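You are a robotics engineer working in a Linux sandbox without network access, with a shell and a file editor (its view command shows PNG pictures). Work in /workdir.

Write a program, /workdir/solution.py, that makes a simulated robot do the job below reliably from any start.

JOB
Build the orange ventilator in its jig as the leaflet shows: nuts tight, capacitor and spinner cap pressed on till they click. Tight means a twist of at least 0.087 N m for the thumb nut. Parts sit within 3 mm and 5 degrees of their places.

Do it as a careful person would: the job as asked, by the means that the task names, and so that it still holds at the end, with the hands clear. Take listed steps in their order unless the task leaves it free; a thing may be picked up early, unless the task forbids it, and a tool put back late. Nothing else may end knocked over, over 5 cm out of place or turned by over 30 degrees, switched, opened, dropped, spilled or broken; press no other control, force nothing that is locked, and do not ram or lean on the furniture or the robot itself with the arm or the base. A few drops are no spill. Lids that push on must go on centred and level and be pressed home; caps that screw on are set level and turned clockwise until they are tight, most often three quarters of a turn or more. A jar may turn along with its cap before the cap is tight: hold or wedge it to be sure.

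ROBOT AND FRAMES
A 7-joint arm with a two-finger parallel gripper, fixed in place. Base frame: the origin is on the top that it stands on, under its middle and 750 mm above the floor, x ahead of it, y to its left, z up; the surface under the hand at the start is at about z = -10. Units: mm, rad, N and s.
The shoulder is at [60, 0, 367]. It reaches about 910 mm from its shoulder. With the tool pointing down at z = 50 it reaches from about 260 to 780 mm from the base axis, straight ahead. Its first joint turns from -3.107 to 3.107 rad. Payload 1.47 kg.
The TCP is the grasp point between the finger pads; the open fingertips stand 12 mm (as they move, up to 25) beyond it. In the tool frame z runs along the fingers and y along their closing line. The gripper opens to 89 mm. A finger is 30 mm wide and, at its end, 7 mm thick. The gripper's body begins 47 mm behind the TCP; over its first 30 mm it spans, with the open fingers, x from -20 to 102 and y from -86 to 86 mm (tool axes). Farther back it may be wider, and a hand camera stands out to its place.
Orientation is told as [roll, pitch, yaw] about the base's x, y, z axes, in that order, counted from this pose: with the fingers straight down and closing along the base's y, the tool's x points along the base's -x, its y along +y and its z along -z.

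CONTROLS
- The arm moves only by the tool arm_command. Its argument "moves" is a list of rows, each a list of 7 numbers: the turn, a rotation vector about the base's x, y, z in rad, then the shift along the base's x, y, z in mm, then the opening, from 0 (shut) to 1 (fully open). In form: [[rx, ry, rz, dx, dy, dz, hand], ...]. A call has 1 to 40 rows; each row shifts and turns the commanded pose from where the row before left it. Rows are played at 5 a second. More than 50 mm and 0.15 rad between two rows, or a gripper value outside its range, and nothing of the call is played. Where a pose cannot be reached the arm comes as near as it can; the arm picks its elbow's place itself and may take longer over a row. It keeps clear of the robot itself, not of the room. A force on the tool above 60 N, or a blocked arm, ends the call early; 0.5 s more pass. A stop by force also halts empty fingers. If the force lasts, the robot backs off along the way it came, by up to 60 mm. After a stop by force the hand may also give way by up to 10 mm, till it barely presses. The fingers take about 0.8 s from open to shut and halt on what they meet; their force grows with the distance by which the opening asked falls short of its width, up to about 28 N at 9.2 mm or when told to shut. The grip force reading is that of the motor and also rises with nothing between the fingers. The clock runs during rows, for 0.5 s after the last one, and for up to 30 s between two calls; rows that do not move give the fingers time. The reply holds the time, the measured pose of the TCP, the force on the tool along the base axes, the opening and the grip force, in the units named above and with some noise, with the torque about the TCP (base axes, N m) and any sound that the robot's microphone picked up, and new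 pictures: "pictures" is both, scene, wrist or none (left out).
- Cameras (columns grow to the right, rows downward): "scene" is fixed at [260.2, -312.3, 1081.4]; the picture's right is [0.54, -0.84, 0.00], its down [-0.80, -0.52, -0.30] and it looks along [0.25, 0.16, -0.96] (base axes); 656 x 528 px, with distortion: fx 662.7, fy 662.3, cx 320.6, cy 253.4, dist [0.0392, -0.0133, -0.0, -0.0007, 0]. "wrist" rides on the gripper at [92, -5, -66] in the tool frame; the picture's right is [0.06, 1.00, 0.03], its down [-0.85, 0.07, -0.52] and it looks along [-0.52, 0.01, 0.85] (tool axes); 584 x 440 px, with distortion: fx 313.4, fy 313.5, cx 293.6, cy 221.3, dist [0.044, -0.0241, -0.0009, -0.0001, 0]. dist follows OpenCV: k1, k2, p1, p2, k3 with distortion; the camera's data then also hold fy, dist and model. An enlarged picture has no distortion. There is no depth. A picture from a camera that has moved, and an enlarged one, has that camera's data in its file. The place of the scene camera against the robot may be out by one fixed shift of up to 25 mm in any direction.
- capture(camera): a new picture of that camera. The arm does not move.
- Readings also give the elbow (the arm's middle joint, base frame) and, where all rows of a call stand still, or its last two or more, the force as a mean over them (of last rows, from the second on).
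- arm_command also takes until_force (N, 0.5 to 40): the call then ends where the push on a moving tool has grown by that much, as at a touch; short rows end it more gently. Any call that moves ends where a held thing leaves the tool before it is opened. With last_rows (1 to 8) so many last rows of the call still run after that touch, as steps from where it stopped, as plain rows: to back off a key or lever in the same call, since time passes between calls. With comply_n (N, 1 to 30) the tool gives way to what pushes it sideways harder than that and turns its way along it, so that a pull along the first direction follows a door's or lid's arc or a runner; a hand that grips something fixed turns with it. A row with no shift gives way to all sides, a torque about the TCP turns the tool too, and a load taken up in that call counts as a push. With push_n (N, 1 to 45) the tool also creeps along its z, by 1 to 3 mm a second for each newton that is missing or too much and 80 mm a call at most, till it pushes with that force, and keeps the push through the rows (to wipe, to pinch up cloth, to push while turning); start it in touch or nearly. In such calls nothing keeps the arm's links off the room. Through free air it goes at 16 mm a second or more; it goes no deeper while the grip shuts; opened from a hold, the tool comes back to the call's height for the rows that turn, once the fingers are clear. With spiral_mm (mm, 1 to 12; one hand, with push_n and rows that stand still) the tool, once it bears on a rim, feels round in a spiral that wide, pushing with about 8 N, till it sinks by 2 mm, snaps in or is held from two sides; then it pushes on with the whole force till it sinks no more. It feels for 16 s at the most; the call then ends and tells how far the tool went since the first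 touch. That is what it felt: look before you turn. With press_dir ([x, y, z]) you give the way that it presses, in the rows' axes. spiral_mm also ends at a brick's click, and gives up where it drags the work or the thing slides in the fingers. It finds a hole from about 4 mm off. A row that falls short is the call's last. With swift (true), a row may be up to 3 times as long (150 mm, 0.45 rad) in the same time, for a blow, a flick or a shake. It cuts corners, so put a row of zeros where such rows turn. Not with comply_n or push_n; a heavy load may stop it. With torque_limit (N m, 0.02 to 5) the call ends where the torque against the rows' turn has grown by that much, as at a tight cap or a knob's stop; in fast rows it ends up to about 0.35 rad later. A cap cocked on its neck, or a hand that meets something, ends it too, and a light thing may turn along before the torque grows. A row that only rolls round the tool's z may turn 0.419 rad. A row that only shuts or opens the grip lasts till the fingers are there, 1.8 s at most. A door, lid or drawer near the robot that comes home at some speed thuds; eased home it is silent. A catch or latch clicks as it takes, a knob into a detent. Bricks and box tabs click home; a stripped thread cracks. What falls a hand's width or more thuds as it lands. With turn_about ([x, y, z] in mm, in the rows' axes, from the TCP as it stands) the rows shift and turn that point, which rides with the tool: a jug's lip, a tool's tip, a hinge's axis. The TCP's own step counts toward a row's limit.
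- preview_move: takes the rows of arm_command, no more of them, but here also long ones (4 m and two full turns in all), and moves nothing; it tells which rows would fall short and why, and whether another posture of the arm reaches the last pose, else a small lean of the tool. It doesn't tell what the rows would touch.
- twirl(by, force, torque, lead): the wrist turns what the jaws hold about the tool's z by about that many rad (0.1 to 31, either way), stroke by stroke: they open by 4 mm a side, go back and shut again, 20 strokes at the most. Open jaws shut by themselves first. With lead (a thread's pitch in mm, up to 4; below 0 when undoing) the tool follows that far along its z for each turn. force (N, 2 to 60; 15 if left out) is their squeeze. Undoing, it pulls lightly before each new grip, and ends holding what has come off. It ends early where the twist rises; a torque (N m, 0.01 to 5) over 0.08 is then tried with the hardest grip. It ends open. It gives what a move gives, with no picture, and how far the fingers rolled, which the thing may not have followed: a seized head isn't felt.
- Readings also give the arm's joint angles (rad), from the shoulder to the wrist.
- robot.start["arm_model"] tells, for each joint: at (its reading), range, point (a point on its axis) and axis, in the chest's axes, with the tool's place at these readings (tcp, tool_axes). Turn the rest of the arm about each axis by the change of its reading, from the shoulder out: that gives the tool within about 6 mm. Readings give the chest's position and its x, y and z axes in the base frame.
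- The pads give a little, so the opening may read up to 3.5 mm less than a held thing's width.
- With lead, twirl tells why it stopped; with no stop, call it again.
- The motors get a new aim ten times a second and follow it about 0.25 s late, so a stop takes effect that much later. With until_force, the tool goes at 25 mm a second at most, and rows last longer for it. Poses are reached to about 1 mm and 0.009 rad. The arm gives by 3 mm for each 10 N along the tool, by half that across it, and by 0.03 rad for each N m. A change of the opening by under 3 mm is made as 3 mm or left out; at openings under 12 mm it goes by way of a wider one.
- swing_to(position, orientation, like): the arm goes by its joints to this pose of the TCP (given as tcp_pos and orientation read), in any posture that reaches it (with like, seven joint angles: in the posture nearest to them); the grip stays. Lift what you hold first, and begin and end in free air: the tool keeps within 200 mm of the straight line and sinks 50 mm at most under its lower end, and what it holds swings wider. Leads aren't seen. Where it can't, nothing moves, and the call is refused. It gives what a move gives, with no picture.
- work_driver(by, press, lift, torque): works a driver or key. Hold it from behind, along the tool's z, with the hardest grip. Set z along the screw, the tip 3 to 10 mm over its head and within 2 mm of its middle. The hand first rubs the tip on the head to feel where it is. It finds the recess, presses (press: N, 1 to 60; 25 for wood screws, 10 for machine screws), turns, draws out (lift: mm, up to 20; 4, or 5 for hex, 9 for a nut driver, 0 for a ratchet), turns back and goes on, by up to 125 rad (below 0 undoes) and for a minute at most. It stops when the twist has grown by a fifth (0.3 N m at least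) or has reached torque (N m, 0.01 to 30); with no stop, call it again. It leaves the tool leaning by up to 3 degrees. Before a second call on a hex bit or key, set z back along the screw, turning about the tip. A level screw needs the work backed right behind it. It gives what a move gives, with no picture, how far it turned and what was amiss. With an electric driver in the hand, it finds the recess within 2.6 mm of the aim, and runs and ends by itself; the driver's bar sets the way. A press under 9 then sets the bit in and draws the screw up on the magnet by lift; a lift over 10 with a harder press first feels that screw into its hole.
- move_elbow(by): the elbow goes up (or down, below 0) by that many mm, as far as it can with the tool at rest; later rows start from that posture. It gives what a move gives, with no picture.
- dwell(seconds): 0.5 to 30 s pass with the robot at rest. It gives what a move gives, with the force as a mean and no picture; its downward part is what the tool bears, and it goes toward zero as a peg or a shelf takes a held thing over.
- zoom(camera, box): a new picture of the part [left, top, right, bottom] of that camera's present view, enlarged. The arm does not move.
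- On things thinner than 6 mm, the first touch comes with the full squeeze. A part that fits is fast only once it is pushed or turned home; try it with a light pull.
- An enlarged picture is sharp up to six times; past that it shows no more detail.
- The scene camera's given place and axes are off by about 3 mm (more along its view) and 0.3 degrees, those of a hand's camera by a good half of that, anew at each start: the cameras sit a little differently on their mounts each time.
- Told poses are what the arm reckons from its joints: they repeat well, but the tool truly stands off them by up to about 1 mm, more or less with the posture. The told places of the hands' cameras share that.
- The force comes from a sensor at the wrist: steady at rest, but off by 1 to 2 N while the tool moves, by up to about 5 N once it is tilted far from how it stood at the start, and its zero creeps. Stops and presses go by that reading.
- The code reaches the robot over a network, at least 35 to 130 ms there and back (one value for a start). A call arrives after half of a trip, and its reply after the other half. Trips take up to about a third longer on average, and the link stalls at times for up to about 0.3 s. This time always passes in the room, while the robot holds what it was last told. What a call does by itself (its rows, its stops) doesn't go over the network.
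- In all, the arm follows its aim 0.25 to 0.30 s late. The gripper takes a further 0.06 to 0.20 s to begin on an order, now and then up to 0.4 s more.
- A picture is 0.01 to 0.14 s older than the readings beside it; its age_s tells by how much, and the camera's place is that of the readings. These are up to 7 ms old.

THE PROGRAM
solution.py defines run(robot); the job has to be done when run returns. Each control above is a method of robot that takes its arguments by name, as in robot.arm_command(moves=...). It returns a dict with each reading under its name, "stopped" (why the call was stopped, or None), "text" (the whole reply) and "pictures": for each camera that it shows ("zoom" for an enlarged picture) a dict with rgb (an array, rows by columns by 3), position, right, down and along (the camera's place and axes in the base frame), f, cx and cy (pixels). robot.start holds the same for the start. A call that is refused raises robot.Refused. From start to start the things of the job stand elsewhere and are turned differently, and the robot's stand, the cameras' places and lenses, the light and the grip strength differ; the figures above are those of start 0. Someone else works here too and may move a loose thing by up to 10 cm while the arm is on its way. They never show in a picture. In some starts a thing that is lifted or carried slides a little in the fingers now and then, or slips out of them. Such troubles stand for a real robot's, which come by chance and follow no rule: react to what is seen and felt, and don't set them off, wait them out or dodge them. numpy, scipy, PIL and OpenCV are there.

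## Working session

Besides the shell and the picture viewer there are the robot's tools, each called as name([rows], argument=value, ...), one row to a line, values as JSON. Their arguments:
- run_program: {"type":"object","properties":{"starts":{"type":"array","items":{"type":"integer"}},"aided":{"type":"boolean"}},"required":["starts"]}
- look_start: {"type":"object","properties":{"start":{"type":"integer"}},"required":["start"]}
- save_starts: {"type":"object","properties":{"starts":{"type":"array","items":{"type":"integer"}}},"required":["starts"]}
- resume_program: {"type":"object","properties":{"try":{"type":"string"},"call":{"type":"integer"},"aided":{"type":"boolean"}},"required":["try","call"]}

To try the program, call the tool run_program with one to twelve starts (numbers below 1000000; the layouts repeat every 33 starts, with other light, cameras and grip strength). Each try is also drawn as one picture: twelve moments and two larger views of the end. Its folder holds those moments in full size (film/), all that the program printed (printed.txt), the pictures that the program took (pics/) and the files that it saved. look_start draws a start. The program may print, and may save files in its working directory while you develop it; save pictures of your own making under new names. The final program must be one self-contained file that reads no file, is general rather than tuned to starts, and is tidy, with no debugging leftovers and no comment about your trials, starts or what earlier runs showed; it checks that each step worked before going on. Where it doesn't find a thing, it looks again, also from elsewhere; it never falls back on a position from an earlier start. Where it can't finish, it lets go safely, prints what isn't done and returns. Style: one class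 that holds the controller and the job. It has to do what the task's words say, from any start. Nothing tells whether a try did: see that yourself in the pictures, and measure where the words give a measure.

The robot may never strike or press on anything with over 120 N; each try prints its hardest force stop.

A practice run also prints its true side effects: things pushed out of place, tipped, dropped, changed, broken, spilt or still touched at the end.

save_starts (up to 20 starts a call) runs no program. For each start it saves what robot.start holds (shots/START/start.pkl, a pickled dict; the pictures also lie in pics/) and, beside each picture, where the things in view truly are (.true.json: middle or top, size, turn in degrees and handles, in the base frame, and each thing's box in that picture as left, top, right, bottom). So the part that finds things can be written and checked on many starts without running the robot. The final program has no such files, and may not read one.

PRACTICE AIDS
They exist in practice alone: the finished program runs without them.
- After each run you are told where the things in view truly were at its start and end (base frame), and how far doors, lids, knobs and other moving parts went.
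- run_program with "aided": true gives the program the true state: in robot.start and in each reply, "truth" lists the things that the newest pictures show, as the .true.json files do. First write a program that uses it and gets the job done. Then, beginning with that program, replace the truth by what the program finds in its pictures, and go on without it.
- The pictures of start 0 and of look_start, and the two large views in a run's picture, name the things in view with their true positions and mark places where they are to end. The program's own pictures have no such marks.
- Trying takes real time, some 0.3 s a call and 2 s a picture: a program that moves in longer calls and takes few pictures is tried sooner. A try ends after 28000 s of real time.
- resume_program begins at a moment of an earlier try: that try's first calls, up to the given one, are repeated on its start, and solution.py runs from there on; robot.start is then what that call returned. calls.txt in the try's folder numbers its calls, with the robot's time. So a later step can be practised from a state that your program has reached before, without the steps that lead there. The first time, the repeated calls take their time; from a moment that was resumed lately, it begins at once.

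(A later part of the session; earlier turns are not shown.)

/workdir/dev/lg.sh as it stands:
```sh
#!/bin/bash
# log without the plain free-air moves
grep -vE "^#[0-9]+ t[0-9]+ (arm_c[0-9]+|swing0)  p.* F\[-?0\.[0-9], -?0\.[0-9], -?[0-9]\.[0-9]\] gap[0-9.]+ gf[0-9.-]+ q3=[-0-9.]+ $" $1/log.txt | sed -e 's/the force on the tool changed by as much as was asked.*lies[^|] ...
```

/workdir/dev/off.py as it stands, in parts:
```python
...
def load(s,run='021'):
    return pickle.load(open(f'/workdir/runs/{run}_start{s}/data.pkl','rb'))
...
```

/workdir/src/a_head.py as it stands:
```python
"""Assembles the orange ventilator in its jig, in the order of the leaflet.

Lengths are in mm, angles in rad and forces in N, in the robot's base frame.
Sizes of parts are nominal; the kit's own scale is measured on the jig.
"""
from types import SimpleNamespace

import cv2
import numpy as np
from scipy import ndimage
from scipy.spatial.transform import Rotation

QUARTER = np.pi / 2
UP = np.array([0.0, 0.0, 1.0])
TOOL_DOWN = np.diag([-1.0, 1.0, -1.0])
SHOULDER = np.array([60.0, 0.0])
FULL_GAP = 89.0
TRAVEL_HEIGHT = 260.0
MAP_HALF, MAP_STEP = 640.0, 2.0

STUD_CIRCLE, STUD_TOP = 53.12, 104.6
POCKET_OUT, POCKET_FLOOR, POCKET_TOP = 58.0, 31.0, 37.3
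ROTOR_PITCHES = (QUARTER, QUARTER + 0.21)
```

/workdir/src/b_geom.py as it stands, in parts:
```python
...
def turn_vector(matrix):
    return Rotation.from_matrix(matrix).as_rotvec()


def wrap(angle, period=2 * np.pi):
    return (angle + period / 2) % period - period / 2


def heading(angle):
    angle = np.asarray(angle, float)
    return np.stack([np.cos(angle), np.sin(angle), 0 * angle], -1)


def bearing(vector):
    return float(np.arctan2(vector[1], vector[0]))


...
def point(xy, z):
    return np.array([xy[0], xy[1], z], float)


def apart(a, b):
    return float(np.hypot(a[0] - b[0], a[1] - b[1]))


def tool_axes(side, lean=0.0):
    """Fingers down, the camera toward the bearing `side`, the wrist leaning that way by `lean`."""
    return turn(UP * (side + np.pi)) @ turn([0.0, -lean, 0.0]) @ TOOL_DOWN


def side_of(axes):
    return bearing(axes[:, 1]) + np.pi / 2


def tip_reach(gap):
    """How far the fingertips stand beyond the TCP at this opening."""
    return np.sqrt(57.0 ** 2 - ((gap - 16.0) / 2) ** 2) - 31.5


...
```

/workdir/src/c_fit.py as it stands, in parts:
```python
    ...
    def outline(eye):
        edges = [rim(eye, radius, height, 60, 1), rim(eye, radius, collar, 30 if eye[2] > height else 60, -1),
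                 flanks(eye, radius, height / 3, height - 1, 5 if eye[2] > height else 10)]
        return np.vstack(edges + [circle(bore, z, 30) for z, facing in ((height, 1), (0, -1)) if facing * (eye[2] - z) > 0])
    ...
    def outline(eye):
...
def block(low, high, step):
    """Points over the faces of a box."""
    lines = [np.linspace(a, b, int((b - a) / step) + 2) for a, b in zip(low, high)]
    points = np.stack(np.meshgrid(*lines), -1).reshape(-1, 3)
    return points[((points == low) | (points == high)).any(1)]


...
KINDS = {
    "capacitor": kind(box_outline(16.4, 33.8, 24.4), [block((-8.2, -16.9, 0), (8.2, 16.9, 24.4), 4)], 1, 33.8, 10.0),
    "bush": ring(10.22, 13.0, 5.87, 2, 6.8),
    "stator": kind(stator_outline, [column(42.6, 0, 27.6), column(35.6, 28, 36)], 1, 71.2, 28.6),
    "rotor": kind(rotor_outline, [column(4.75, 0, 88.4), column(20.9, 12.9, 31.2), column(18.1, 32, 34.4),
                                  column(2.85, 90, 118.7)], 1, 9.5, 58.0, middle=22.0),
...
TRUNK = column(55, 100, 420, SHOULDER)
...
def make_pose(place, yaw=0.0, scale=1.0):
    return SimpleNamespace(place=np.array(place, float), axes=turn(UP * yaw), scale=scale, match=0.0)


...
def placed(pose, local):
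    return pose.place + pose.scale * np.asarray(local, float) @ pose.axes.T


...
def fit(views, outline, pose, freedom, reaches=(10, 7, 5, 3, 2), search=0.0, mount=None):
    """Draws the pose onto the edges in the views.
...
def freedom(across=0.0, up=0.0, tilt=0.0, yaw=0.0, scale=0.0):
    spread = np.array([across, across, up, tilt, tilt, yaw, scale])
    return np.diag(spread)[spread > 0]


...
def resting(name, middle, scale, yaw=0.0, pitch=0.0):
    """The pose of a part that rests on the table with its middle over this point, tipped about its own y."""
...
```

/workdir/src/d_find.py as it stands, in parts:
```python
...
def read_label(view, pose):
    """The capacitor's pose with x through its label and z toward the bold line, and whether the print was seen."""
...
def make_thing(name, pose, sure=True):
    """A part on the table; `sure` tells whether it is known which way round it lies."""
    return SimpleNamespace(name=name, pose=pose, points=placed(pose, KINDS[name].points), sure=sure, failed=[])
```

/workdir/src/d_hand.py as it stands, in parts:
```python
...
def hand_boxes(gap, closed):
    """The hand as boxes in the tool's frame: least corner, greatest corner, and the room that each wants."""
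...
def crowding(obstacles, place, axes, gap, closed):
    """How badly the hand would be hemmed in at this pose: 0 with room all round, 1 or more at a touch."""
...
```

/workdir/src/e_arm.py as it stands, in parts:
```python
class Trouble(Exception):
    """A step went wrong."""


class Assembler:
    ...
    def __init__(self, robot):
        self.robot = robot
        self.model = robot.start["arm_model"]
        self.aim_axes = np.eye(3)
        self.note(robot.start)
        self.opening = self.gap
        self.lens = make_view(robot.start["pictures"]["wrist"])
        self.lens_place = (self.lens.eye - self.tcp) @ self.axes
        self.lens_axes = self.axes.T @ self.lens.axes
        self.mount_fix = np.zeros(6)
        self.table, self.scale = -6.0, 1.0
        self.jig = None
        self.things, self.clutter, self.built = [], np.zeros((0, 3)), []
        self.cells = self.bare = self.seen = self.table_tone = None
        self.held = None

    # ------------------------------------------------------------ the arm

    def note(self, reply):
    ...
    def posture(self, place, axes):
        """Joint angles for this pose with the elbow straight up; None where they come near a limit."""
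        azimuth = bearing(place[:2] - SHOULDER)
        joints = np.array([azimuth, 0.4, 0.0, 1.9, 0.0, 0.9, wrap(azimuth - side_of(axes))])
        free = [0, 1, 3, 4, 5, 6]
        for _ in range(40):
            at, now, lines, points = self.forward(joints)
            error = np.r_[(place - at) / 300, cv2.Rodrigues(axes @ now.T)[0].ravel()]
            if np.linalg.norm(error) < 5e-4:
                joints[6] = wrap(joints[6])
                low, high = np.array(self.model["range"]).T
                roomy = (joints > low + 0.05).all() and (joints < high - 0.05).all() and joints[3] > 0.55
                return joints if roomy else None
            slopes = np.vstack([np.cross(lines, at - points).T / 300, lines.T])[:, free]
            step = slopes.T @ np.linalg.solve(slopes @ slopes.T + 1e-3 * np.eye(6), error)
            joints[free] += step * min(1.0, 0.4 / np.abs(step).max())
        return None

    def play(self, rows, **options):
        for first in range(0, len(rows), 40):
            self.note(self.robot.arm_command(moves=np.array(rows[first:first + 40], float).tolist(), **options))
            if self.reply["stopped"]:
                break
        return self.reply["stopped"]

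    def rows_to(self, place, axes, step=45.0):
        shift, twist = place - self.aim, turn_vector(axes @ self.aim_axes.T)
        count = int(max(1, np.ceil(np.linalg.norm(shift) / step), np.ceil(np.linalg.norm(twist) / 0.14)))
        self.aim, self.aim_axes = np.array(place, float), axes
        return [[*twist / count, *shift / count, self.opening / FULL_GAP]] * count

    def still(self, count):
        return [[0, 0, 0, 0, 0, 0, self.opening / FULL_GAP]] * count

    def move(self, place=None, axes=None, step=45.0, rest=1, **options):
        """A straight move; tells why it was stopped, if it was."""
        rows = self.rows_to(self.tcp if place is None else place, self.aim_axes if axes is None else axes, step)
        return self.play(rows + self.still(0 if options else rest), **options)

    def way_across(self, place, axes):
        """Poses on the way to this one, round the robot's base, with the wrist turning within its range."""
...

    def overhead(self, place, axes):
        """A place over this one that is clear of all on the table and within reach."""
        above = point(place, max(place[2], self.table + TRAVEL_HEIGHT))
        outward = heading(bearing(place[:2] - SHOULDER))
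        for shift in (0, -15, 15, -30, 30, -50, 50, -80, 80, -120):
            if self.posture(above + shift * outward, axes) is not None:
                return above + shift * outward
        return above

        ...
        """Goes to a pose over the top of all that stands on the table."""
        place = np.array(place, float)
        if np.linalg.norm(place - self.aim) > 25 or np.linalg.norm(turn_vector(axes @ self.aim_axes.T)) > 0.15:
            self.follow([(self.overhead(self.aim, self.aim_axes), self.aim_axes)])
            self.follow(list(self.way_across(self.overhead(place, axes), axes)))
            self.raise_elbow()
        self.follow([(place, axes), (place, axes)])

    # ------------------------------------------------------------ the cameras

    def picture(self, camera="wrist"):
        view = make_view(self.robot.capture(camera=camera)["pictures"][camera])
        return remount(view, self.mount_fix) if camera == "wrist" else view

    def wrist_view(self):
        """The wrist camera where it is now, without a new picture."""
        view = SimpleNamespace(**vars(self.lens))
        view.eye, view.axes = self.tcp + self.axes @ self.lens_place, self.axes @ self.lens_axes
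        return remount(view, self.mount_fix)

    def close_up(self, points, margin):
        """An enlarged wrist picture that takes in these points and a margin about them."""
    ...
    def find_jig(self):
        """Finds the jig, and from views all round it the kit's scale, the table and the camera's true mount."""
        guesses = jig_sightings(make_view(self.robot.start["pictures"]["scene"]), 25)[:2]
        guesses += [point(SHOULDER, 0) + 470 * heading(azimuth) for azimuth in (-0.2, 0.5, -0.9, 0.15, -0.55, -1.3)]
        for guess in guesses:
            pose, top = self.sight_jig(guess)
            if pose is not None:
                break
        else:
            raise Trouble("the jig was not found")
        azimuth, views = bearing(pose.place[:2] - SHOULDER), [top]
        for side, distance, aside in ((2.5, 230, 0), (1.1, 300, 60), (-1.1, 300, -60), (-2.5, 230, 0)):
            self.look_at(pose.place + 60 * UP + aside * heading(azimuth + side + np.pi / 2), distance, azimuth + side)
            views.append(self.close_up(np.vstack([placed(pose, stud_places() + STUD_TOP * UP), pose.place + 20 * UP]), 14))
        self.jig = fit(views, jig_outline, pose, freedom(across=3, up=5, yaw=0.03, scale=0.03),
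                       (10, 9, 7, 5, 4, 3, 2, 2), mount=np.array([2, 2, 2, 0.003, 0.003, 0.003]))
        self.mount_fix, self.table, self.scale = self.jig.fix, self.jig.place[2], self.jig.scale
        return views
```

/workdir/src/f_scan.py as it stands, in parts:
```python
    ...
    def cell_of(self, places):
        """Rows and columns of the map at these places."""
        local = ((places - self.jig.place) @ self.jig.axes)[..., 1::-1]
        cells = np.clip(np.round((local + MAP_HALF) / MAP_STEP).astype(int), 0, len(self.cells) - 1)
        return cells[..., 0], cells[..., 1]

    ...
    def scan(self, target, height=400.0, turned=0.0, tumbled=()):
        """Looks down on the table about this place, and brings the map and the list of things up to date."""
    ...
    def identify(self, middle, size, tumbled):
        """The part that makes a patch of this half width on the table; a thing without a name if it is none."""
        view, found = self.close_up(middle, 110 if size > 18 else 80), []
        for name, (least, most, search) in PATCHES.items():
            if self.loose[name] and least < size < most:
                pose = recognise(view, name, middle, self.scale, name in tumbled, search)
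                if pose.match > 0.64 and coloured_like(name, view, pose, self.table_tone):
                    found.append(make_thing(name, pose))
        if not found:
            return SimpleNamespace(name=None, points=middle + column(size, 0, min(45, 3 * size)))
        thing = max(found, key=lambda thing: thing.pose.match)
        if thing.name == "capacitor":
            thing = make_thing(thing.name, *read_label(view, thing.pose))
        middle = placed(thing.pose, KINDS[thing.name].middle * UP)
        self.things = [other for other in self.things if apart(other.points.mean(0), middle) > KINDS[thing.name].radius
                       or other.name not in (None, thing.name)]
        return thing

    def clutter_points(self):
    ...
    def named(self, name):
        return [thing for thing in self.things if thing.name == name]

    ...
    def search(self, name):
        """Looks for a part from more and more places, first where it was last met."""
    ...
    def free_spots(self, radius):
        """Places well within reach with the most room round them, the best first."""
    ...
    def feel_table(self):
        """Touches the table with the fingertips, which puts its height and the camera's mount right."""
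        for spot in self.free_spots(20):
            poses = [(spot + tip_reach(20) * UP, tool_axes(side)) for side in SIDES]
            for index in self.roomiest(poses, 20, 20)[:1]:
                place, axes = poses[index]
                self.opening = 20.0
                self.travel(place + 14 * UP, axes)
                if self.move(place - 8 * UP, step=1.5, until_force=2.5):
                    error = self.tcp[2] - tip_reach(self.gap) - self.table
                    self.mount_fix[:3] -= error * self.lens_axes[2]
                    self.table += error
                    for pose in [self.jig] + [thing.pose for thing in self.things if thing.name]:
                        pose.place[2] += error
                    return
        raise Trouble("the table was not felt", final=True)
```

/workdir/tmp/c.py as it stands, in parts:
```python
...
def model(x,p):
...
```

View /workdir/start0/pics/000_scene.png

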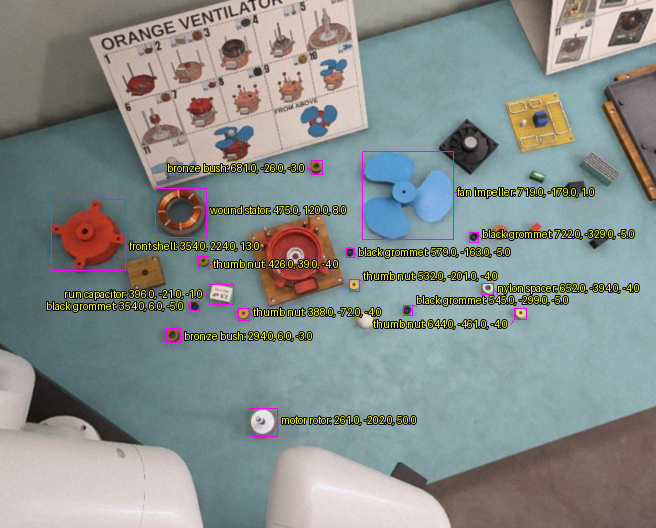

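```bash
cd /workdir && cat dev/t1.py dev/off.py dev/mont.py; ls runs/015_start3 runs/021_start0; dev/lg.sh runs/013_start3 200 | tail -40
```

```text
@guarded
def run(robot):
    a = load_state(robot, '/workdir/runs/015_start3/state_tight.pkl'); j = a.jig; yaw = bearing(j.axes[:, 0])
    a.note(robot.start)
    t = first(a, 'impeller'); a.opening = 89
    a.travel(t.pose.place + 85 * UP, tool_axes(0.5))
    t.pose = p = a.measure('impeller', t.pose)
    a.opening = 41.7 + 7
    for k in range(6):
        ax = tool_axes(0.5 + np.radians(10 * k))
        a.move(p.place + (24 + tip_reach(48)) * UP, ax, rest=2)
        a.lower(p.place + (2 + tip_reach(48)) * UP, 1.5, step=1.0)
        log('==> side', np.degrees(side_of(a.axes)), 'tips', a.tcp[2] - tip_reach(a.gap) - a.table)
        a.move(point(a.tcp, a.table + 50))
    quarters = yaw + np.arange(4) * np.pi / 2
    rot = shifted(j, np.array([0, 0, 23., 0, 0, 0, 0]))
    a.take(t)
    put(a, (0, 0), 142, 108, quarters, shaft_outline, rot, 8, above=12)
    a.let_go(rise=40); peek(a, 110); save_state(a, 'imp')
    c = first(a, 'cap'); c.pose.place[:2] = 516, -290
    a.take(c)
    put(a, (0, 0), 142, 120, quarters, shaft_outline, rot, 8, above=16)
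    save_state(a, 'capon')
    for f in (15, 25, 35, 45):
        a.play(a.still(5), push_n=f); log('  foot', a.held_pose().place[2] - a.table)
    a.let_go(rise=40); peek(a, 110)
import sys,pickle,glob,os,types,numpy as np
src=''.join(open(f).read() for f in sorted(glob.glob('/workdir/src/*.py')))
exec(src)
np.set_printoptions(precision=2, suppress=True, linewidth=160)
def fake(s):
    st=pickle.load(open(f'/workdir/shots/{s}/start.pkl','rb'))
    return Assembler(types.SimpleNamespace(start=st))
import json
from PIL import Image
from scipy.optimize import least_squares
def pic(run,n,fix=None):
    f=[g for g in glob.glob(f'/workdir/runs/{run}/pics/*.json') if int(os.path.basename(g).split('_')[0])==n and 'true' not in g][0]
    d=json.load(open(f)); d['rgb']=np.array(Image.open(f[:-5]+'.png').convert('RGB'))
    v=make_view(d); return v if fix is None else remount(v,fix)
def overlay(v,ol,p,w=None):
    im=v.rgb.copy()
    for u,t in drawn(v,ol,p)[1]: cv2.circle(im,(int(u*16),int(t*16)),16,(255,0,255),-1,cv2.LINE_AA,4)
    return im if w is None else cv2.resize(im,(w,im.shape[0]*w//im.shape[1]),interpolation=cv2.INTER_AREA)
def sheet(ims,cols,out='tmp/m1.png'):
    h=max(i.shape[0] for i in ims); w=max(i.shape[1] for i in ims)
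    W=np.zeros((h*((len(ims)+cols-1)//cols),w*min(cols,len(ims)),3),np.uint8)
    for k,i in enumerate(ims): W[k//cols*h:k//cols*h+i.shape[0],k%cols*w:k%cols*w+i.shape[1]]=i
    Image.fromarray(W).save('/workdir/'+out)
def dims(views,make,d0,poses,sig=1.5,reaches=(14,10,7,5,3,2,2),yaw=False):
    d0=np.array(d0,float); n=len(d0); x=np.zeros(n+3*len(views))
    def st(x,i): return make(*(d0+x[:n])),shifted(poses[i],np.r_[x[n+3*i:n+3*i+2],0,0,0,x[n+3*i+2]*.02*yaw,0])
    for reach in reaches:
        M=[]
        for i,v in enumerate(views):
            ol,p=st(x,i); eye=(v.eye-p.place)@p.axes/p.scale
            e=ol(eye); px=project(v,placed(p,e[:,:3])); al=project(v,placed(p,e[:,:3]+.05*e[:,3:]))-px; nr=unit(al[:,::-1]*[1,-1]+1e-12)
            off,ok=edge_offsets(v,px,nr,reach); ok&=in_frame(v,px,2); M.append((eye,px+off[:,None]*nr,nr,ok))
        def res(x):
            R=[x/sig*.3]
            for i,(v,(eye,seen,nr,ok)) in enumerate(zip(views,M)):
                ol,p=st(x,i); e=ol(eye)
                R.append(((project(v,placed(p,e[:,:3]))-seen)*nr).sum(1)[ok] if len(e)==len(seen) else np.full(ok.sum(),50.))
            return np.concatenate(R)
        x=least_squares(res,x,loss='cauchy',f_scale=max(.6,reach/5),diff_step=None,x_scale=1).x
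    print('dims',d0+x[:n],'shifts',x[n:].round(1),'inliers',(np.abs(res(x))<1.2).mean().round(2))
    return [overlay(v,*st(x,i),380) for i,v in enumerate(views)]
def joint(items,d0,pose,sig,mount=(2,2,2,.003,.003,.003),reaches=(12,9,7,5,3,2,2),zsig=0):
    d0=np.array(d0,float); n=len(d0); sg=np.r_[sig,2,2,zsig,.02,mount]; x=np.zeros(len(sg))
    def st(x):
        y=x*sg; return d0+y[:n],shifted(pose,np.r_[y[n:n+3],0,0,y[n+3],0]),y[n+4:]
    for reach in reaches:
        M=[]; d,p,fx=st(x)
        for v,make in items:
            tones(v); w=remount(v,fx); eye=(w.eye-p.place)@p.axes/p.scale
            e=make(d)(eye); px=project(w,placed(p,e[:,:3])); al=project(w,placed(p,e[:,:3]+.05*e[:,3:]))-px; nr=unit(al[:,::-1]*[1,-1]+1e-12)
            k=max(1,v.focal[0]/np.linalg.norm(v.eye-p.place-60*UP)/5)
            off,ok=edge_offsets(w,px,nr,reach*k); ok&=in_frame(w,px,2); M.append((eye,px+off[:,None]*nr,nr,ok,k))
        def res(x):
            d,p,fx=st(x)
            return np.concatenate([x]+[((project(remount(v,fx),placed(p,make(d)(eye)[:,:3]))-seen)*nr).sum(1)[ok]/k for (v,make),(eye,seen,nr,ok,k) in zip(items,M)])
        x=least_squares(res,x,loss='cauchy',f_scale=max(.6,reach/5)).x
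    d,p,fx=st(x); print('dims',d,'place',p.place,'fix',fx[:3],fx[3:]*1e3,'inl',(np.abs(res(x))<1.2).mean().round(2))
    return [overlay(remount(v,fx),make(d),p,380) for v,make in items]
NAMES = {'bronze bush': 'bush', 'wound stator': 'stator', 'motor rotor': 'rotor', 'nylon spacer': 'spacer', 'front shell': 'front shell', 'black grommet': 'grommet', 'fan impeller': 'impeller', 'thumb nut': 'nut', 'run capacitor': 'capacitor', 'spinner cap': 'cap'}
def truth(s):
    return [dict(t,name=NAMES[t['name']]) for t in json.load(open(f'/workdir/shots/{s}/pics/000_scene.true.json'))['things']]
def load(s,run='021'):
    return pickle.load(open(f'/workdir/runs/{run}_start{s}/data.pkl','rb'))
def patch(v,place,half,n=64):
    c=project(v,place); k=half*v.focal[0]/((place-v.eye)@v.axes[:,2])
    M=np.float32([[n/2/k,0,n/2-c[0]*n/2/k],[0,n/2/k,n/2-c[1]*n/2/k]])
    return cv2.warpAffine(cv2.GaussianBlur(v.rgb,(0,0),max(.3,k/n*.8)),M,(n,n))
import sys,glob
from PIL import Image, ImageDraw
def mont(fs,out,cols=3,w=None):
    ims=[Image.open(f).convert('RGB') for f in fs]
    if w: ims=[im.resize((w,int(im.height*w/im.width)),Image.LANCZOS) for im in ims]
    cw=max(i.width for i in ims); ch=max(i.height for i in ims)
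    W=Image.new('RGB',(cw*min(cols,len(ims)),ch*((len(ims)+cols-1)//cols)))
    for i,(im,f) in enumerate(zip(ims,fs)):
        ImageDraw.Draw(im).text((3,3),f.split('/')[-1][:-4],fill=(255,255,0))
        W.paste(im,((i%cols)*cw,(i//cols)*ch))
    W.save(out)
if __name__=='__main__':
    mont(sys.argv[3:],'tmp/m1.png',int(sys.argv[1]),int(sys.argv[2]) or None)
runs/015_start3:
calls.txt
film
film.png
fit001.jpg
fit002.jpg
fit003.jpg
fit004.jpg
log.txt
pics
printed.txt
solution.py
state_tight.pkl

runs/021_start0:
calls.txt
data.pkl
film
film.png
fit001.jpg
fit002.jpg
log.txt
pics
printed.txt
solution.py
  fit1 sight match 0.64 at [ 525.45 -104.63  148.74] moved [-0.26  0.02 -0.  ] turn [0.16 0.18 0.  ] scale 0.990
  fit2 sight match 0.39 at [ 525.32 -104.26   -3.86] moved [-0.4   0.59  0.  ] turn [0. 0. 0.] scale 1.001
  aside [  0.05  -0.26 116.8 ]
#153 t236 arm_c31 {'until_force': 12} p[526.5, -104.6, 106.3] e[0.7,0.0,9.5] r[-1,-2,3] F[-0.3, 0.4, 0.1] gap28.3 gf28.1 q3=0.0 stopped in row 31: F
  ==> foot at [ 0.78 -0.05 50.5 ] in kit units 50.44408088882165
== state shell at call 159
  fit4 measure match 0.82 at [ 277.64 -147.59   -3.86] moved [-0.02  0.12  0.  ] turn [0. 0. 0.] scale 0.979
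#165 t256 arm_c4 {'until_force': 4.0} p[277.4, -147.6, 23.5] e[-0.2,-0.0,0.4] r[-2,1,7] F[-0.2, 0.4, -0.1] gap28.3 gf0.0 q3=-0.1 
  fit5 take match 0.42 at [ 278.01 -147.89   -3.86] moved [ 0.38 -0.31  0.  ] turn [0. 0. 0.] scale 0.973
  fit6 sight match 0.57 at [ 528.04 -157.95  109.29] moved [-0.96  0.27 -0.96] turn [-0.63 -0.63  0.  ] scale 0.973
  fit7 sight match 0.48 at [ 525.59 -104.88   -3.86] moved [-0.13 -0.03  0.  ] turn [0. 0. 0.] scale 1.001
  aside [ -0.02   0.06 106.85]
#176 t269 arm_c15 {'until_force': 4} p[530.2, -158.2, 106.9] e[0.3,0.0,11.6] r[-2,-2,2] F[-0.2, 0.2, 0.2] gap14.0 gf28.8 q3=-0.0 stopped in row 12: F
  ==> foot at [ 0.38 -0.04 82.65] in kit units 82.55523622442817
== state grommet at call 178
  fit8 measure match 0.90 at [ 432.08 -307.09   -3.86] moved [-0.08  0.1   0.  ] turn [0. 0. 0.] scale 0.988
#184 t279 arm_c4 {'until_force': 4.0} p[432.4, -306.9, 26.0] e[0.3,0.2,0.9] r[-3,3,0] F[-0.1, 0.4, -0.2] gap30.8 gf0.0 q3=-0.1 
  fit9 take match 0.53 at [ 432.37 -307.21   -3.86] moved [ 0.29 -0.12  0.  ] turn [ 0.  0. -0.] scale 0.988
  fit10 sight match 0.57 at [ 529.67 -158.9   111.43] moved [-0.   -0.2   0.29] turn [-0.18 -0.31 -0.  ] scale 0.988
  fit11 sight match 0.42 at [ 525.62 -104.7    -3.86] moved [-0.1   0.15  0.  ] turn [0. 0. 0.] scale 1.001
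  aside [  0.08   0.02 106.49]
#194 t289 arm_c9 {'until_force': 3} p[529.2, -157.8, 124.0] e[-0.0,-0.5,12.3] r[1,-3,-2] F[0.2, 0.3, 0.6] gap16.1 gf27.9 q3=0.0 stopped in row 6: F
  ==> foot at [ 0.03 -0.45 98.29] in kit units 98.18345434312661
== state nuton at call 194
#195 t308 twirl0 {'by': 6.3, 'force': 15, 'torque': 0.12, 'lead': 1.0} p[528.5, -157.7, 123.4] e[-0.7,0.1,-0.6] r[1,-4,3136] F[0.1, 0.3, -0.3] gap25.2 gf0.2 q3=-0.7 fingers rolled: 6.283 | strokes: 3
#197 t336 twirl0 {'by': 6.3, 'force': 15, 'torque': 0.12, 'lead': 1.0} p[528.0, -157.8, 122.0] e[-0.5,-0.1,-1.4] r[8,-7,-2] F[0.2, 0.3, -0.2] gap25.2 gf0.1 q3=-0.7 fingers rolled: 6.283 | strokes: 3
```

```bash
cd /workdir && grep -n "def put" -A22 runs/015_start3/solution.py; for r in 014 015 016 017; do echo == $r; dev/lg.sh runs/${r}_start3 260 | grep -E "twirl|push_n|heard|foot" | tail -12; done
```

```text
859:def put(a, local, entry, home, sides, outline, ref, force=6.0, above=25):
860-    k = KINDS[a.held.name]; target = placed(a.jig, point(local, 0))
861-    side = a.best_side(a.tcp_for(target + home * UP), sides, a.gap + 8, a.gap)
862-    axes = tool_axes(side)
863-    a.travel(a.tcp_for(target + (entry + above) * UP, axes), axes)
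864-    seen = a.sight(outline, ref)
865-    target = target + (seen.place - ref.place)
866-    a.move(a.tcp_for(target + (entry + 4) * UP), step=10, rest=2)
867-    log('  aside', a.held_pose().place - target)
868-    a.lower(a.tcp_for(target + (home - 4) * UP), force, step=2.5)
869-    log('  ==> foot at', a.held_pose().place - target, 'in kit units', (a.held_pose().place[2] - a.table) / a.scale)
870-def peek(a, z=60, side=2):
871-    a.opening = 89; a.look_at(a.jig.place + z * UP, 230, bearing(a.jig.place[:2] - SHOULDER) + side); v = a.close_up(a.jig.place + z * UP, 75)
872-    FITS[0] += 1; cv2.imwrite(f'fit{FITS[0]:03d}.jpg', v.rgb[..., ::-1]); return v
873-@guarded
874-def run(robot):
875-    a = load_state(robot, '/workdir/runs/013_start3/state_nuton.pkl'); j = a.jig; yaw = bearing(j.axes[:, 0])
876-    a.note(robot.start); s = stud_places()[0]
877-    def pic():
878-        FITS[0] += 1; cv2.imwrite(f'fit{FITS[0]:03d}.jpg', a.close_up(placed(j, s + 97 * UP), 25).rgb[..., ::-1])
879-    centre = a.tcp.copy(); g = a.gap
880-    def roll(by, dz, **o):
881-        n = int(np.ceil(abs(by) / 0.41)); d = (centre - a.tcp) * [1, 1, 0]
== 014
#195 t351 twirl0 {'by': 31, 'force': 15, 'torque': 0.12, 'lead': 0.8} p[528.6, -157.6, 121.8] e[-0.7,0.3,-2.0] r[0,-16,3131] F[0.0, 0.5, -0.1] gap25.2 gf0.0 q3=-0.7 fingers rolled: 18.85 | strokes: 7
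#197 t421 twirl0 {'by': 31, 'force': 15, 'torque': 0.12, 'lead': 0.8} p[528.1, -157.5, 119.7] e[-0.5,0.1,-2.1] r[-3,-1,-9] F[0.2, 0.4, 0.1] gap25.2 gf0.1 q3=-0.7 fingers rolled: 18.85 | strokes: 7
#199 t447 twirl0 {'by': 31, 'force': 15, 'torque': 0.12, 'lead': 0.8} p[528.9, -157.8, 119.2] e[0.8,-0.3,-0.5] r[-1,-8,494] F[-0.1, 0.5, -0.1] gap25.2 gf0.0 q3=-0.7 fingers rolled: 2.723 | strokes: 3 | stopped: the twist at the wrist rose to the torque asked f
#201 t459 twirl0 {'by': 3, 'force': 25, 'torque': 0.12, 'lead': 0.8} p[528.9, -157.9, 119.0] e[0.0,-0.1,-0.2] r[1,0,-148] F[-0.1, 0.5, 0.1] gap25.2 gf0.0 q3=-0.7 fingers rolled: 0.017 | strokes: 2 | stopped: the twist at the wrist rose to the torque asked for
#202 t478 twirl0 {'by': 3, 'force': 25, 'torque': 0.16, 'lead': 0.8} p[528.5, -157.5, 119.1] e[-0.4,0.4,0.1] r[-13,-17,1768] F[0.1, 0.4, 0.0] gap24.8 gf0.1 q3=-0.4 fingers rolled: 0.175 | strokes: 2 | stopped: the twist at the wrist rose to the torque asked fo
#203 t490 twirl0 {'by': 3, 'force': 25, 'torque': 0.2, 'lead': 0.8} p[528.5, -157.6, 119.1] e[0.0,-0.1,0.0] r[0,0,-131] F[0.0, 0.2, -0.1] gap25.5 gf0.1 q3=-0.4 fingers rolled: 0.017 | strokes: 2 | stopped: the twist at the wrist rose to the torque asked for
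#204 t503 twirl0 {'by': 3, 'force': 25, 'torque': 0.3, 'lead': 0.8} p[528.4, -157.7, 118.7] e[-0.1,-0.1,-0.4] r[1,2,-342] F[0.1, 0.1, 0.1] gap25.5 gf0.1 q3=-0.4 fingers rolled: 0.017 | strokes: 2 | stopped: the twist at the wrist rose to the torque asked for
#205 t522 twirl0 {'by': 3, 'force': 25, 'torque': 0.45, 'lead': 0.8} p[528.7, -157.3, 118.5] e[0.3,0.4,-0.2] r[13,1,-908] F[-0.1, 0.3, 0.1] gap25.9 gf0.0 q3=-0.6 fingers rolled: 3.002 | strokes: 3
#206 t546 twirl0 {'by': 3, 'force': 25, 'torque': 0.7, 'lead': 0.8} p[527.0, -157.2, 119.2] e[-1.7,0.1,0.7] r[-1,-4,152] F[0.0, 0.2, 0.0] gap25.9 gf0.0 q3=-0.6 fingers rolled: 3.002 | strokes: 3
== 015
#228 t384 twirl0 {'by': 6, 'force': 15, 'torque': 0.16, 'lead': 0.7} p[529.6, -157.0, 123.8] e[0.0,0.6,-0.1] r[0,0,164] F[0.0, 0.4, 0.1] gap24.8 gf0.0 q3=0.4 fingers rolled: 0.75 | strokes: 2 | stopped: the twist at the wrist rose to the torque asked for
== 016
== 017
  ==> foot at [ -0.11  -0.38 121.55] in kit units 121.41455350561542
  ==> foot at [  0.68  -0.47 134.12] in kit units 133.9677664492861
#291 t471 arm_c5 {'push_n': 15} p[529.1, -105.7, 159.0] e[2.1,-0.5,0.0] r[0,-4,1] F[-2.9, 0.2, 14.3] gap28.0 gf27.8 q3=0.1 
  foot 134.1153307624406
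#292 t472 arm_c5 {'push_n': 25} p[529.9, -106.4, 158.5] e[0.8,-0.7,-0.5] r[-4,-6,1] F[-6.6, -0.2, 23.5] gap28.0 gf27.3 q3=0.1 
  foot 133.61598309446288
#293 t474 arm_c5 {'push_n': 35} p[530.6, -106.7, 158.2] e[0.7,-0.3,-0.3] r[-3,-11,1] F[-10.7, 1.1, 34.6] gap28.0 gf28.0 q3=0.1 
  foot 133.3168164599334
#294 t476 arm_c5 {'push_n': 45} p[532.2, -107.8, 149.5] e[1.6,-1.1,-8.7] r[-5,-14,1] F[-11.1, -0.2, 39.7] gap28.0 gf28.2 q3=0.1 heard: snap
  foot 124.61824717036512
```

```bash
cd /workdir && python3 -c "
import pickle
s=pickle.load(open('shots/0/start.pkl','rb')); print([k for k in s]); print(s['text'][:1500])"; tail -5 runs/016_start3/calls.txt | cut -c1-400
```

```text
['stopped', 'text', 'time', 'tcp_pos', 'orientation', 'wrist_force', 'ft_torque', 'finger_gap', 'grip_force', 'joint angles', 'elbow', 'chest position', 'chest axes', 'pictures', 'arm_model']
time: 0.0
tcp_pos: [252.1, -395.5, 253.7]
orientation: [0.002, 0.002, 0.0]
wrist_force: [0.0, 0.0, 0.0]
ft_torque: [0.0, 0.0, 0.0]
finger_gap: 89.0
grip_force: 0.0
joint angles: [-1.108, -0.003, -0.009, 2.269, 0.0, 0.88, 2.023]
elbow: [82.1, -45.9, 660.1]
chest position: [0.1, 0.1, 367.0]
chest axes: [[1.0, -0.0001, 0.0], [0.0001, 1.0, 0.0], [0.0, 0.0, 1.0]]
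60 91.0 s arm_command
61 91.0 s zoom
62 92.5 s arm_command
63 96.5 s arm_command
64 97.6 s arm_command
```

```bash
cd /workdir && grep -h -B1 -E "move_0|swing0" runs/*/log.txt | cut -c1-230 | head -40; grep -h "left the tool" runs/*/log.txt runs/*/printed.txt | head -3 | cut -c1-300
```

```text
#2 t8 arm_c33  p[517.5, -168.4, 255.9] F[0.1, -0.3, -0.4] gap88.9 gf0.0 q3=-0.7 joints allow a turn about the tool's z of: [5.585, -0.698]
#3 t10 swing0  p[515.9, -167.5, 254.0] F[0.1, -0.4, -0.4] gap88.9 gf0.0 q3=-0.0 
--
#29 t48 arm_c4  p[428.9, -225.5, 256.5] F[0.0, -0.2, -0.1] gap88.9 gf0.0 q3=-0.3 joints allow a turn about the tool's z of: [2.967, -2.967]
#30 t49 swing0  p[427.8, -225.7, 256.2] F[0.0, 0.1, -0.2] gap88.9 gf0.0 q3=-0.3 
--
#88 t136 arm_c18  p[529.2, -79.3, 255.9] F[0.0, 0.2, -0.1] gap88.5 gf0.0 q3=0.4 
#89 t137 swing0  p[529.1, -81.4, 256.2] F[0.1, 0.2, -0.2] gap88.5 gf0.1 q3=0.0 
--
#93 t144 arm_c17  p[571.2, -341.7, 256.7] F[0.1, 0.3, -0.1] gap88.5 gf0.0 q3=-0.3 
#94 t145 swing0  p[571.5, -341.0, 256.3] F[0.1, 0.5, -0.2] gap88.5 gf0.0 q3=-0.0 
--
#170 t262 arm_c6  p[529.7, -158.2, 255.5] e[0.7,-0.3,-0.6] r[-3,0,2] F[-0.1, 0.3, -0.1] gap14.0 gf27.7 q3=0.5 
#171 t264 swing0  p[530.1, -158.3, 255.5] e[0.4,-0.1,0.0] r[-2,-2,2] F[-0.1, 0.1, -0.2] gap14.0 gf27.3 q3=-0.0 
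--
#236 t395 arm_c9  p[730.8, -174.8, 258.6] e[0.6,-1.1,2.5] r[-1,-1,4] F[-0.1, 0.2, -0.2] gap88.9 gf0.1 q3=0.4 
#237 t396 swing0  p[730.5, -174.7, 258.6] e[-0.3,0.1,0.0] r[1,1,2] F[0.1, 0.4, -0.1] gap88.9 gf0.0 q3=0.0 
--
#241 t406 arm_c26  p[727.8, -194.8, 256.3] e[-1.3,-0.8,0.2] r[-1,-3,2] F[0.1, 0.6, 0.2] gap88.9 gf0.0 q3=-0.5 
#242 t407 swing0  p[728.4, -194.7, 255.5] e[0.6,0.1,-0.8] r[1,-1,-1] F[0.1, 0.5, 0.0] gap88.9 gf0.2 q3=-0.0 
--
#2 t8 arm_c32  p[455.8, -135.8, 254.4] e[0.2,0.4,-1.6] r[-2,-5,-1] F[-0.2, 0.0, 0.2] gap88.7 gf0.1 q3=-1.0 
#3 t10 swing0  p[455.6, -135.8, 254.2] e[-0.2,0.0,-0.2] r[-2,-3,-3] F[-0.2, 0.0, 0.2] gap88.7 gf0.0 q3=-1.0 
--
#2 t8 arm_c30  p[426.2, -222.4, 257.9] e[0.2,0.9,-1.1] r[1,1,-1] F[0.1, 0.2, -0.2] gap88.9 gf0.1 q3=-1.6 
#3 t10 swing0  p[426.0, -221.9, 257.9] e[-0.2,0.5,0.0] r[-3,0,-4] F[0.0, 0.1, 0.2] gap88.9 gf0.2 q3=-0.2 
--
#12 t27 arm_c13  p[504.9, -212.9, 259.4] e[0.8,-0.3,0.4] r[-3,-4,-1] F[0.1, 0.3, -0.2] gap88.9 gf0.1 q3=0.4 
#13 t29 swing0  p[505.3, -213.1, 259.6] e[0.4,-0.2,0.2] r[1,2,-1] F[-0.1, 0.3, 0.1] gap88.9 gf0.0 q3=0.0 
--
#2 t3 arm_c6  p[303.3, 384.1, 253.2] e[-0.4,0.8,0.2] r[-5,-2,2] F[0.0, 0.2, 0.2] gap88.8 gf0.0 q3=-0.4 
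#3 t4 swing0  p[303.3, 384.1, 253.2] e[0.0,0.0,0.0] r[-2,-2,-1] F[0.2, -0.1, 0.0] gap88.8 gf0.0 q3=0.0 
--
#12 t22 arm_c13  p[270.8, 456.2, 252.7] e[-0.6,-0.5,-0.3] r[-4,1,-3] F[0.3, -0.1, 0.0] gap88.8 gf0.0 q3=0.5 
#13 t23 swing0  p[271.3, 455.7, 252.1] e[0.5,-0.5,-0.6] r[3,-1,1] F[0.1, 0.2, -0.1] gap88.8 gf0.0 q3=0.0 
--
#6 t17 arm_c33  p[347.6, -159.0, 255.4] e[-2.0,-0.8,-0.6] r[-2,2,-5] F[-0.3, 0.1, 0.0] gap88.7 gf0.1 q3=0.7 
#7 t19 swing0  p[347.8, -158.7, 255.2] e[0.2,0.3,-0.2] r[-4,2,-3] F[0.0, 0.2, 0.2] gap88.7 gf0.1 q3=0.0 
--
#12 t32 arm_c6  p[350.0, 158.4, 256.2] e[0.3,41.3,0.0] r[-1,7,835] F[0.1, 0.0, 0.2] gap88.7 gf0.1 q3=-0.3 
#261 t430 arm_c2  p[732.9, -176.9, 47.6] e[-3.5,0.8,-8.8] r[3,2,0] F[0.0, 0.4, 0.2] gap0.0 gf22.1 q3=0.1 stopped in row 2: the held thing left the tool; the commanded pose is now the measured one
```

```bash
cd /workdir && python3 - <<'EOF'
import re
p='src/a_head.py'; s=open(p).read()
s=s.replace("from types import SimpleNamespace\n","from collections import Counter\nfrom types import SimpleNamespace\n")
s=s.replace("TRAVEL_HEIGHT = 260.0\n","SIDES = np.arange(24) * np.pi / 12\nBLIND_HEIGHT, TOP_HEIGHT = 260.0, 330.0\n")
open(p,'w').write(s)

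p='src/e_arm.py'; s=open(p).read()
s=s.replace('''    """A step went wrong."""
''','''    """A step went wrong; `final` tells that it is of no use to try it again."""

    def __init__(self, text, final=False):
        super().__init__(text)
        self.final = final
''')
s=s.replace('''        self.held = None

''','''        self.loose = Counter({name: part.count for name, part in KINDS.items()})
        self.last_met = {}
        self.held = None

''',1)
s=s.replace('''                joints[6] = wrap(joints[6])
                low, high = np.array(self.model["range"]).T
                roomy = (joints > low + 0.05).all() and (joints < high - 0.05).all() and joints[3] > 0.55
                return joints if roomy else None
''','''                low, high = np.array(self.model["range"]).T
                inside = (joints > low + 0.05).all() and (joints < high - 0.05).all()
                return joints if inside and joints[3] > 0.55 and abs(joints[4]) < 1.6 and joints[5] > 0.25 else None
''')
s=s.replace('''            if self.reply["stopped"]:
                break
        return self.reply["stopped"]
''','''            if self.held and self.gap < self.held.gap - 4:
                self.last_met[self.held.name] = point(self.tcp, self.table)
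                name, self.held = self.held.name, None
                raise Trouble(f"the {name} slipped out of the fingers")
            if self.reply["stopped"]:
                break
        return self.reply["stopped"]
''')
a=s.index("    def overhead(self"); b=s.index("    # ------------------------------------------------------------ the cameras")
s=s[:a]+'''    def within_reach(self, place, axes):
        """The nearest place at this height that the tool reaches with these axes."""
        outward = heading(bearing(place[:2] - SHOULDER))
        for shift in (0, -15, 15, -30, 30, -50, 50, -80, 80, -120, 120):
            if self.posture(place + shift * outward, axes) is not None:
                return place + shift * outward
        return place

    def raised(self, poses):
        """The poses, lifted till the hand and its load pass over all that stands on the table."""
        places = np.array([place for place, _ in poses])
        heights = np.full(len(poses), BLIND_HEIGHT)
        if len(self.clutter):
            points, relief = self.obstacles(), np.zeros(self.bare.shape)
            np.maximum.at(relief, self.cell_of(points), points[:, 2] - self.table)
            tallest = max((KINDS[name].height for name in +self.loose), default=0) * self.scale
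            relief = np.maximum(ndimage.maximum_filter(relief, 31), tallest)
            low, high, _ = hand_boxes(max(self.gap, self.opening), min(self.gap, self.opening))
            load = [placed(self.held, KINDS[self.held.name].points)] if self.held else []
            body = np.vstack([block(least, most, 25) for least, most in zip(low, high)] + load)
            heights = np.array([(relief[self.cell_of(place + body @ axes.T)] - body @ axes[2]).max() for place, axes in poses])
            along = np.r_[0, np.cumsum(np.linalg.norm(np.diff(places[:, :2], axis=0), axis=1) + 10)]
            heights = (np.minimum(heights + 15, TOP_HEIGHT) - 0.7 * np.abs(along - along[:, None])).max(1)
        places[:, 2] = np.maximum(places[:, 2], self.table + heights)
        return [(self.within_reach(place, axes), axes) for place, (_, axes) in zip(places, poses)]

    def follow(self, poses):
        stopped = self.play([row for at, axes in poses for row in self.rows_to(at, axes, 49.0)])
        if stopped or np.linalg.norm(self.tcp - poses[-1][0]) > 10:
            raise Trouble("the arm did not get where it was sent")

    def travel(self, place, axes):
        """Goes to a pose over the top of all that stands on the table, and keeps the elbow up."""
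        place = np.array(place, float)
        if np.linalg.norm(place - self.aim) > 25 or np.linalg.norm(turn_vector(axes @ self.aim_axes.T)) > 0.15:
            way = self.raised(self.raised([(self.aim, self.aim_axes), *self.way_across(place, axes)]))
            if np.linalg.norm(way[0][0] - self.aim) > 3:
                self.follow(way[:1])
            self.follow(way[1:])
            if abs(self.joints[2]) > 0.3:
                self.note(self.robot.move_elbow(by=150))
        self.follow([(place, axes), (place, axes)])

    def roomiest(self, poses, gap, closed, extra=0.0, but=None):
        """Which of these tool poses is within reach and leaves the hand most room, and how hemmed in it is there."""
        obstacles = np.vstack([self.obstacles(but), TRUNK + self.table * UP])
        costs = extra + np.array([crowding(obstacles, place, axes, gap, closed)
                                  + 0.01 * wrap(side_of(axes) - bearing(place[:2] - SHOULDER)) ** 2 for place, axes in poses])
        for index in np.argsort(costs):
            place, axes = poses[index]
            if all(self.posture(place + rise * UP, axes) is not None for rise in (0, 70)):
                return index, costs[index]
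        return None, np.inf

'''+s[b:]
s=s.replace('''                       (10, 9, 7, 5, 4, 3, 2, 2), mount=np.array([2, 2, 2, 0.003, 0.003, 0.003]))
        self.mount_fix, self.table, self.scale = self.jig.fix, self.jig.place[2], self.jig.scale
        return views
''','''                       (10, 9, 7, 5, 4, 3, 2, 2), search=12, mount=np.array([2, 2, 2, 0.003, 0.003, 0.003]))
        if self.jig.match < 0.5:
            raise Trouble("the views of the jig do not agree")
        self.mount_fix, self.table, self.scale = self.jig.fix, self.jig.place[2], self.jig.scale
''')
open(p,'w').write(s)

p='src/f_scan.py'; s=open(p).read()
a=s.index("        for spot in self.free_spots(20):")
s=s[:a]+'''        poses = [(spot + tip_reach(20) * UP, tool_axes(side)) for spot in self.free_spots(20)[:2] for side in SIDES[::3]]
        place, axes = poses[self.roomiest(poses, 20, 20)[0]]
        self.opening = 20.0
        self.travel(place + 14 * UP, axes)
        if not self.move(place - 8 * UP, step=1.5, until_force=2.5):
            raise Trouble("the table was not felt")
        error = self.tcp[2] - tip_reach(self.gap) - self.table
        self.mount_fix[:3] -= error * self.lens_axes[2]
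        self.table += error
        for pose in [self.jig] + [thing.pose for thing in self.things if thing.name]:
            pose.place[2] += error
'''
s=s.replace('''        middle = placed(thing.pose, KINDS[thing.name].middle * UP)
        self.things = [other for other in self.things if apart(other.points.mean(0), middle) > KINDS[thing.name].radius
                       or other.name not in (None, thing.name)]
        return thing
''','''        twins = [other for other in self.things if other.name in (None, thing.name)
                 and apart(other.points.mean(0), thing.points.mean(0)) < KINDS[thing.name].radius]
        self.things = [other for other in self.things if not any(other is twin for twin in twins)]
        return max([thing] + [twin for twin in twins if twin.name], key=lambda thing: thing.pose.match)
''')
open(p,'w').write(s)
EOF
cat > src/g_handle.py <<'EOF'

    # ------------------------------------------------------------ taking parts

    def grasp_pose(self, pose, way):
        """The tool's pose for this grip on a part in this pose."""
        side, low = bearing(pose.axes[:, 1]) + way.offset, 1 if way.lean >= 0 else -1
        axes = tool_axes(side, way.lean)
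        corner = point(placed(pose, way.spot), self.table + way.tips * self.scale) + low * way.past * heading(side)
        return corner - 15 * low * axes[:, 0] - tip_reach(way.width * self.scale) * axes[:, 2], axes

    def best_grip(self, thing):
        """The grip on this part that is within reach, leaves most room and needs least handling, and its cost."""
        best, least = None, np.inf
        ways = grips(thing.name, thing.pose, thing.sure)
        for width in {way.width for way in ways}:
            alike = [way for way in ways if way.width == width]
            extra = np.array([way.cost + 0.5 * sum(np.exp(-abs(wrap(way.offset - bad.offset)) - abs(way.lean - bad.lean))
                                                   for bad in thing.failed) for way in alike])
            index, cost = self.roomiest([self.grasp_pose(thing.pose, way) for way in alike],
                                        min(FULL_GAP, width * self.scale + 12), width * self.scale, extra, thing)
            if cost < least:
                best, least = alike[index], cost
        return best, least

    def view_of(self, outline, pose, margin):
        return self.close_up(placed(pose, outline((self.wrist_view().eye - pose.place) @ pose.axes / pose.scale)[:, :3]), margin)

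    def measure(self, thing):
        """Finds a part's pose anew from close by; tells whether it lies as it was thought to."""
        part, was = KINDS[thing.name], thing.pose
        view = self.view_of(part.outline, was, 14)
        pose = fit([view], part.outline, was, freedom(across=3, yaw=0.1, scale=0.02), search=10)
        if pose.match < 0.45:
            self.things = [other for other in self.things if other is not thing]
            raise Trouble(f"the {thing.name} is not where it was")
        if not thing.sure:
            pose, thing.sure = read_label(view, pose)
        thing.pose, thing.points = pose, placed(pose, part.points)
        return apart(pose.place, was.place) < 6 and np.linalg.norm(turn_vector(pose.axes @ was.axes.T)) < 0.3

    def grip(self, opening):
        self.opening = opening
        self.play(self.still(1))

    def lower(self, place, force, step=5.0):
        """Goes down to the place slowly, taking out what the tool stands aside; tells whether it met something."""
        return self.play(self.rows_to(point(place, self.tcp[2] - 1), self.aim_axes) + self.rows_to(place, self.aim_axes, step),
                         until_force=force)

    def take(self, thing):
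        """Picks a part up off the table; gives the grip that it is held by."""
        part = KINDS[thing.name]
        for _ in range(3):
            way = self.best_grip(thing)[0]
            if way is None:
                raise Trouble(f"the {thing.name} is out of reach")
            width, rise = way.width * self.scale, (thing.points[:, 2].max() - self.table - way.tips + 8) * UP
            place, axes = self.grasp_pose(thing.pose, way)
            self.opening = min(FULL_GAP, width + 40)
            self.travel(place + rise + 30 * UP, axes)
            if self.measure(thing):
                break
        else:
            raise Trouble(f"the {thing.name} was not made out")
        thing.failed.append(way)
        place, axes = self.grasp_pose(thing.pose, way)
        self.opening = min(FULL_GAP, width + 12)
        self.move(place + rise, axes, rest=2)
        if self.lower(place, 4.0) and self.tcp[2] > place[2] + 1.5:
            raise Trouble(f"the fingers met something over the {thing.name}")
        self.grip(0.0)
        if not width - 4.5 < self.gap < width + 2:
            raise Trouble(f"the fingers did not close on the {thing.name}")
        pose = fit([self.view_of(part.outline, thing.pose, 6)], part.outline, thing.pose, freedom(across=1, yaw=0.03, scale=0.01))
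        self.things = [other for other in self.things if other is not thing]
        self.hold(thing.name, pose)
        self.move(self.aim + 15 * UP, step=8.0, rest=0)
        return way

    # ------------------------------------------------------------ a part in the hand

    def hold(self, name, pose):
        """Notes a part's pose in the tool's frame."""
        self.held = SimpleNamespace(name=name, place=(pose.place - self.tcp) @ self.axes, axes=self.axes.T @ pose.axes,
                                    scale=pose.scale, gap=self.gap)

    def held_pose(self):
        held = self.held
        return SimpleNamespace(place=self.tcp + self.axes @ held.place, axes=self.axes @ held.axes, scale=held.scale, match=0.0)

    def tool_for(self, pose):
        """The tool's pose that gives the held part this pose."""
        axes = pose.axes @ self.held.axes.T
        return pose.place - axes @ self.held.place, axes

    def check_load(self):
        """Looks how the part sits in the fingers now."""
        part, pose = KINDS[self.held.name], self.held_pose()
        x, y, z = self.axes.T
        slips = [[*x * 1.5, 0, 0, 0, 0], [*y * 0.3, 0, 0, 0, 0], [*z * 1.5, 0, 0, 0, 0], [0, 0, 0, *y * 0.03, 0]]
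        self.hold(self.held.name, fit([self.view_of(part.outline, pose, 7)], part.outline, pose, slips, (14, 10, 7, 5, 3, 2)))

    def let_go(self, rise=25.0):
        gap, self.held = self.held.gap, None
        self.grip(min(FULL_GAP, gap + 8))
        self.move(self.aim + rise * UP, step=10.0, rest=0)

    def set_down(self, pitch):
        """Puts the held part on a free spot of the table, tipped by this much, where it is easy to take again."""
        name, best, least = self.held.name, None, np.inf
        yaw = bearing(self.held_pose().axes[:, 1]) - QUARTER
        for spot in self.free_spots(KINDS[name].radius)[:3]:
            poses = [resting(name, spot, self.held.scale, yaw + turned, pitch) for turned in SIDES[::2]]
            extra = 0.02 * np.abs(wrap(SIDES[::2]))
            if name in ("rotor", "capacitor") or abs(pitch) > 0.5:
                extra += [min(self.best_grip(make_thing(name, pose))[1], 9) for pose in poses]
            index, cost = self.roomiest([self.tool_for(pose) for pose in poses], self.gap + 8, self.gap, extra)
            if cost < least - 0.1:
                best, least = poses[index], cost
        if best is None:
            raise Trouble(f"there is no room to put the {name} down", final=True)
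        place, axes = self.tool_for(best)
        self.travel(place + 18 * UP, axes)
        self.check_load()
        place, axes = self.tool_for(best)
        self.move(place + 12 * UP, axes)
        self.lower(place - 5 * UP, 2.5, step=2.5)
        self.things.append(make_thing(name, best, sure=name != "capacitor"))
        self.let_go()

    def fetch(self, name):
        """Takes a part of this kind in a grip that it can be put in with, after standing it up or moving it if need be."""
        for _ in range(6):
            if not self.named(name):
                self.search(name)
            where = min(self.named(name), key=lambda thing: len(thing.failed) - thing.pose.match).pose.place
            self.last_met[name] = where
            self.scan(where, 360, tumbled=(name,))
            if self.named(name):
                way = self.take(min(self.named(name), key=lambda thing: apart(thing.pose.place, where)))
                if way.pitch is None:
                    return
                self.set_down(way.pitch)
        raise Trouble(f"the {name} could not be taken as it has to be")

    # ------------------------------------------------------------ putting parts in

    def foot_height(self):
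        return (self.held_pose().place[2] - self.table) / self.scale

    def seated(self, step, height, yaw=0.0):
        """The pose of a part at this height in its seat."""
        return make_pose(placed(self.jig, point(step.place, height)), bearing(self.jig.axes[:, 0]) + yaw, self.scale)

    def put(self, step):
        """Lowers the held part into its seat; gives its yaw against the jig."""
        yaws = step.yaws or SIDES + side_of(self.axes) - bearing(self.held_pose().axes[:, 0]) + np.pi / 2
        yaws = np.array(yaws) if step.yaws else yaws - side_of(self.axes) * 2 + 0
EOF
```

```text
(no output)
```

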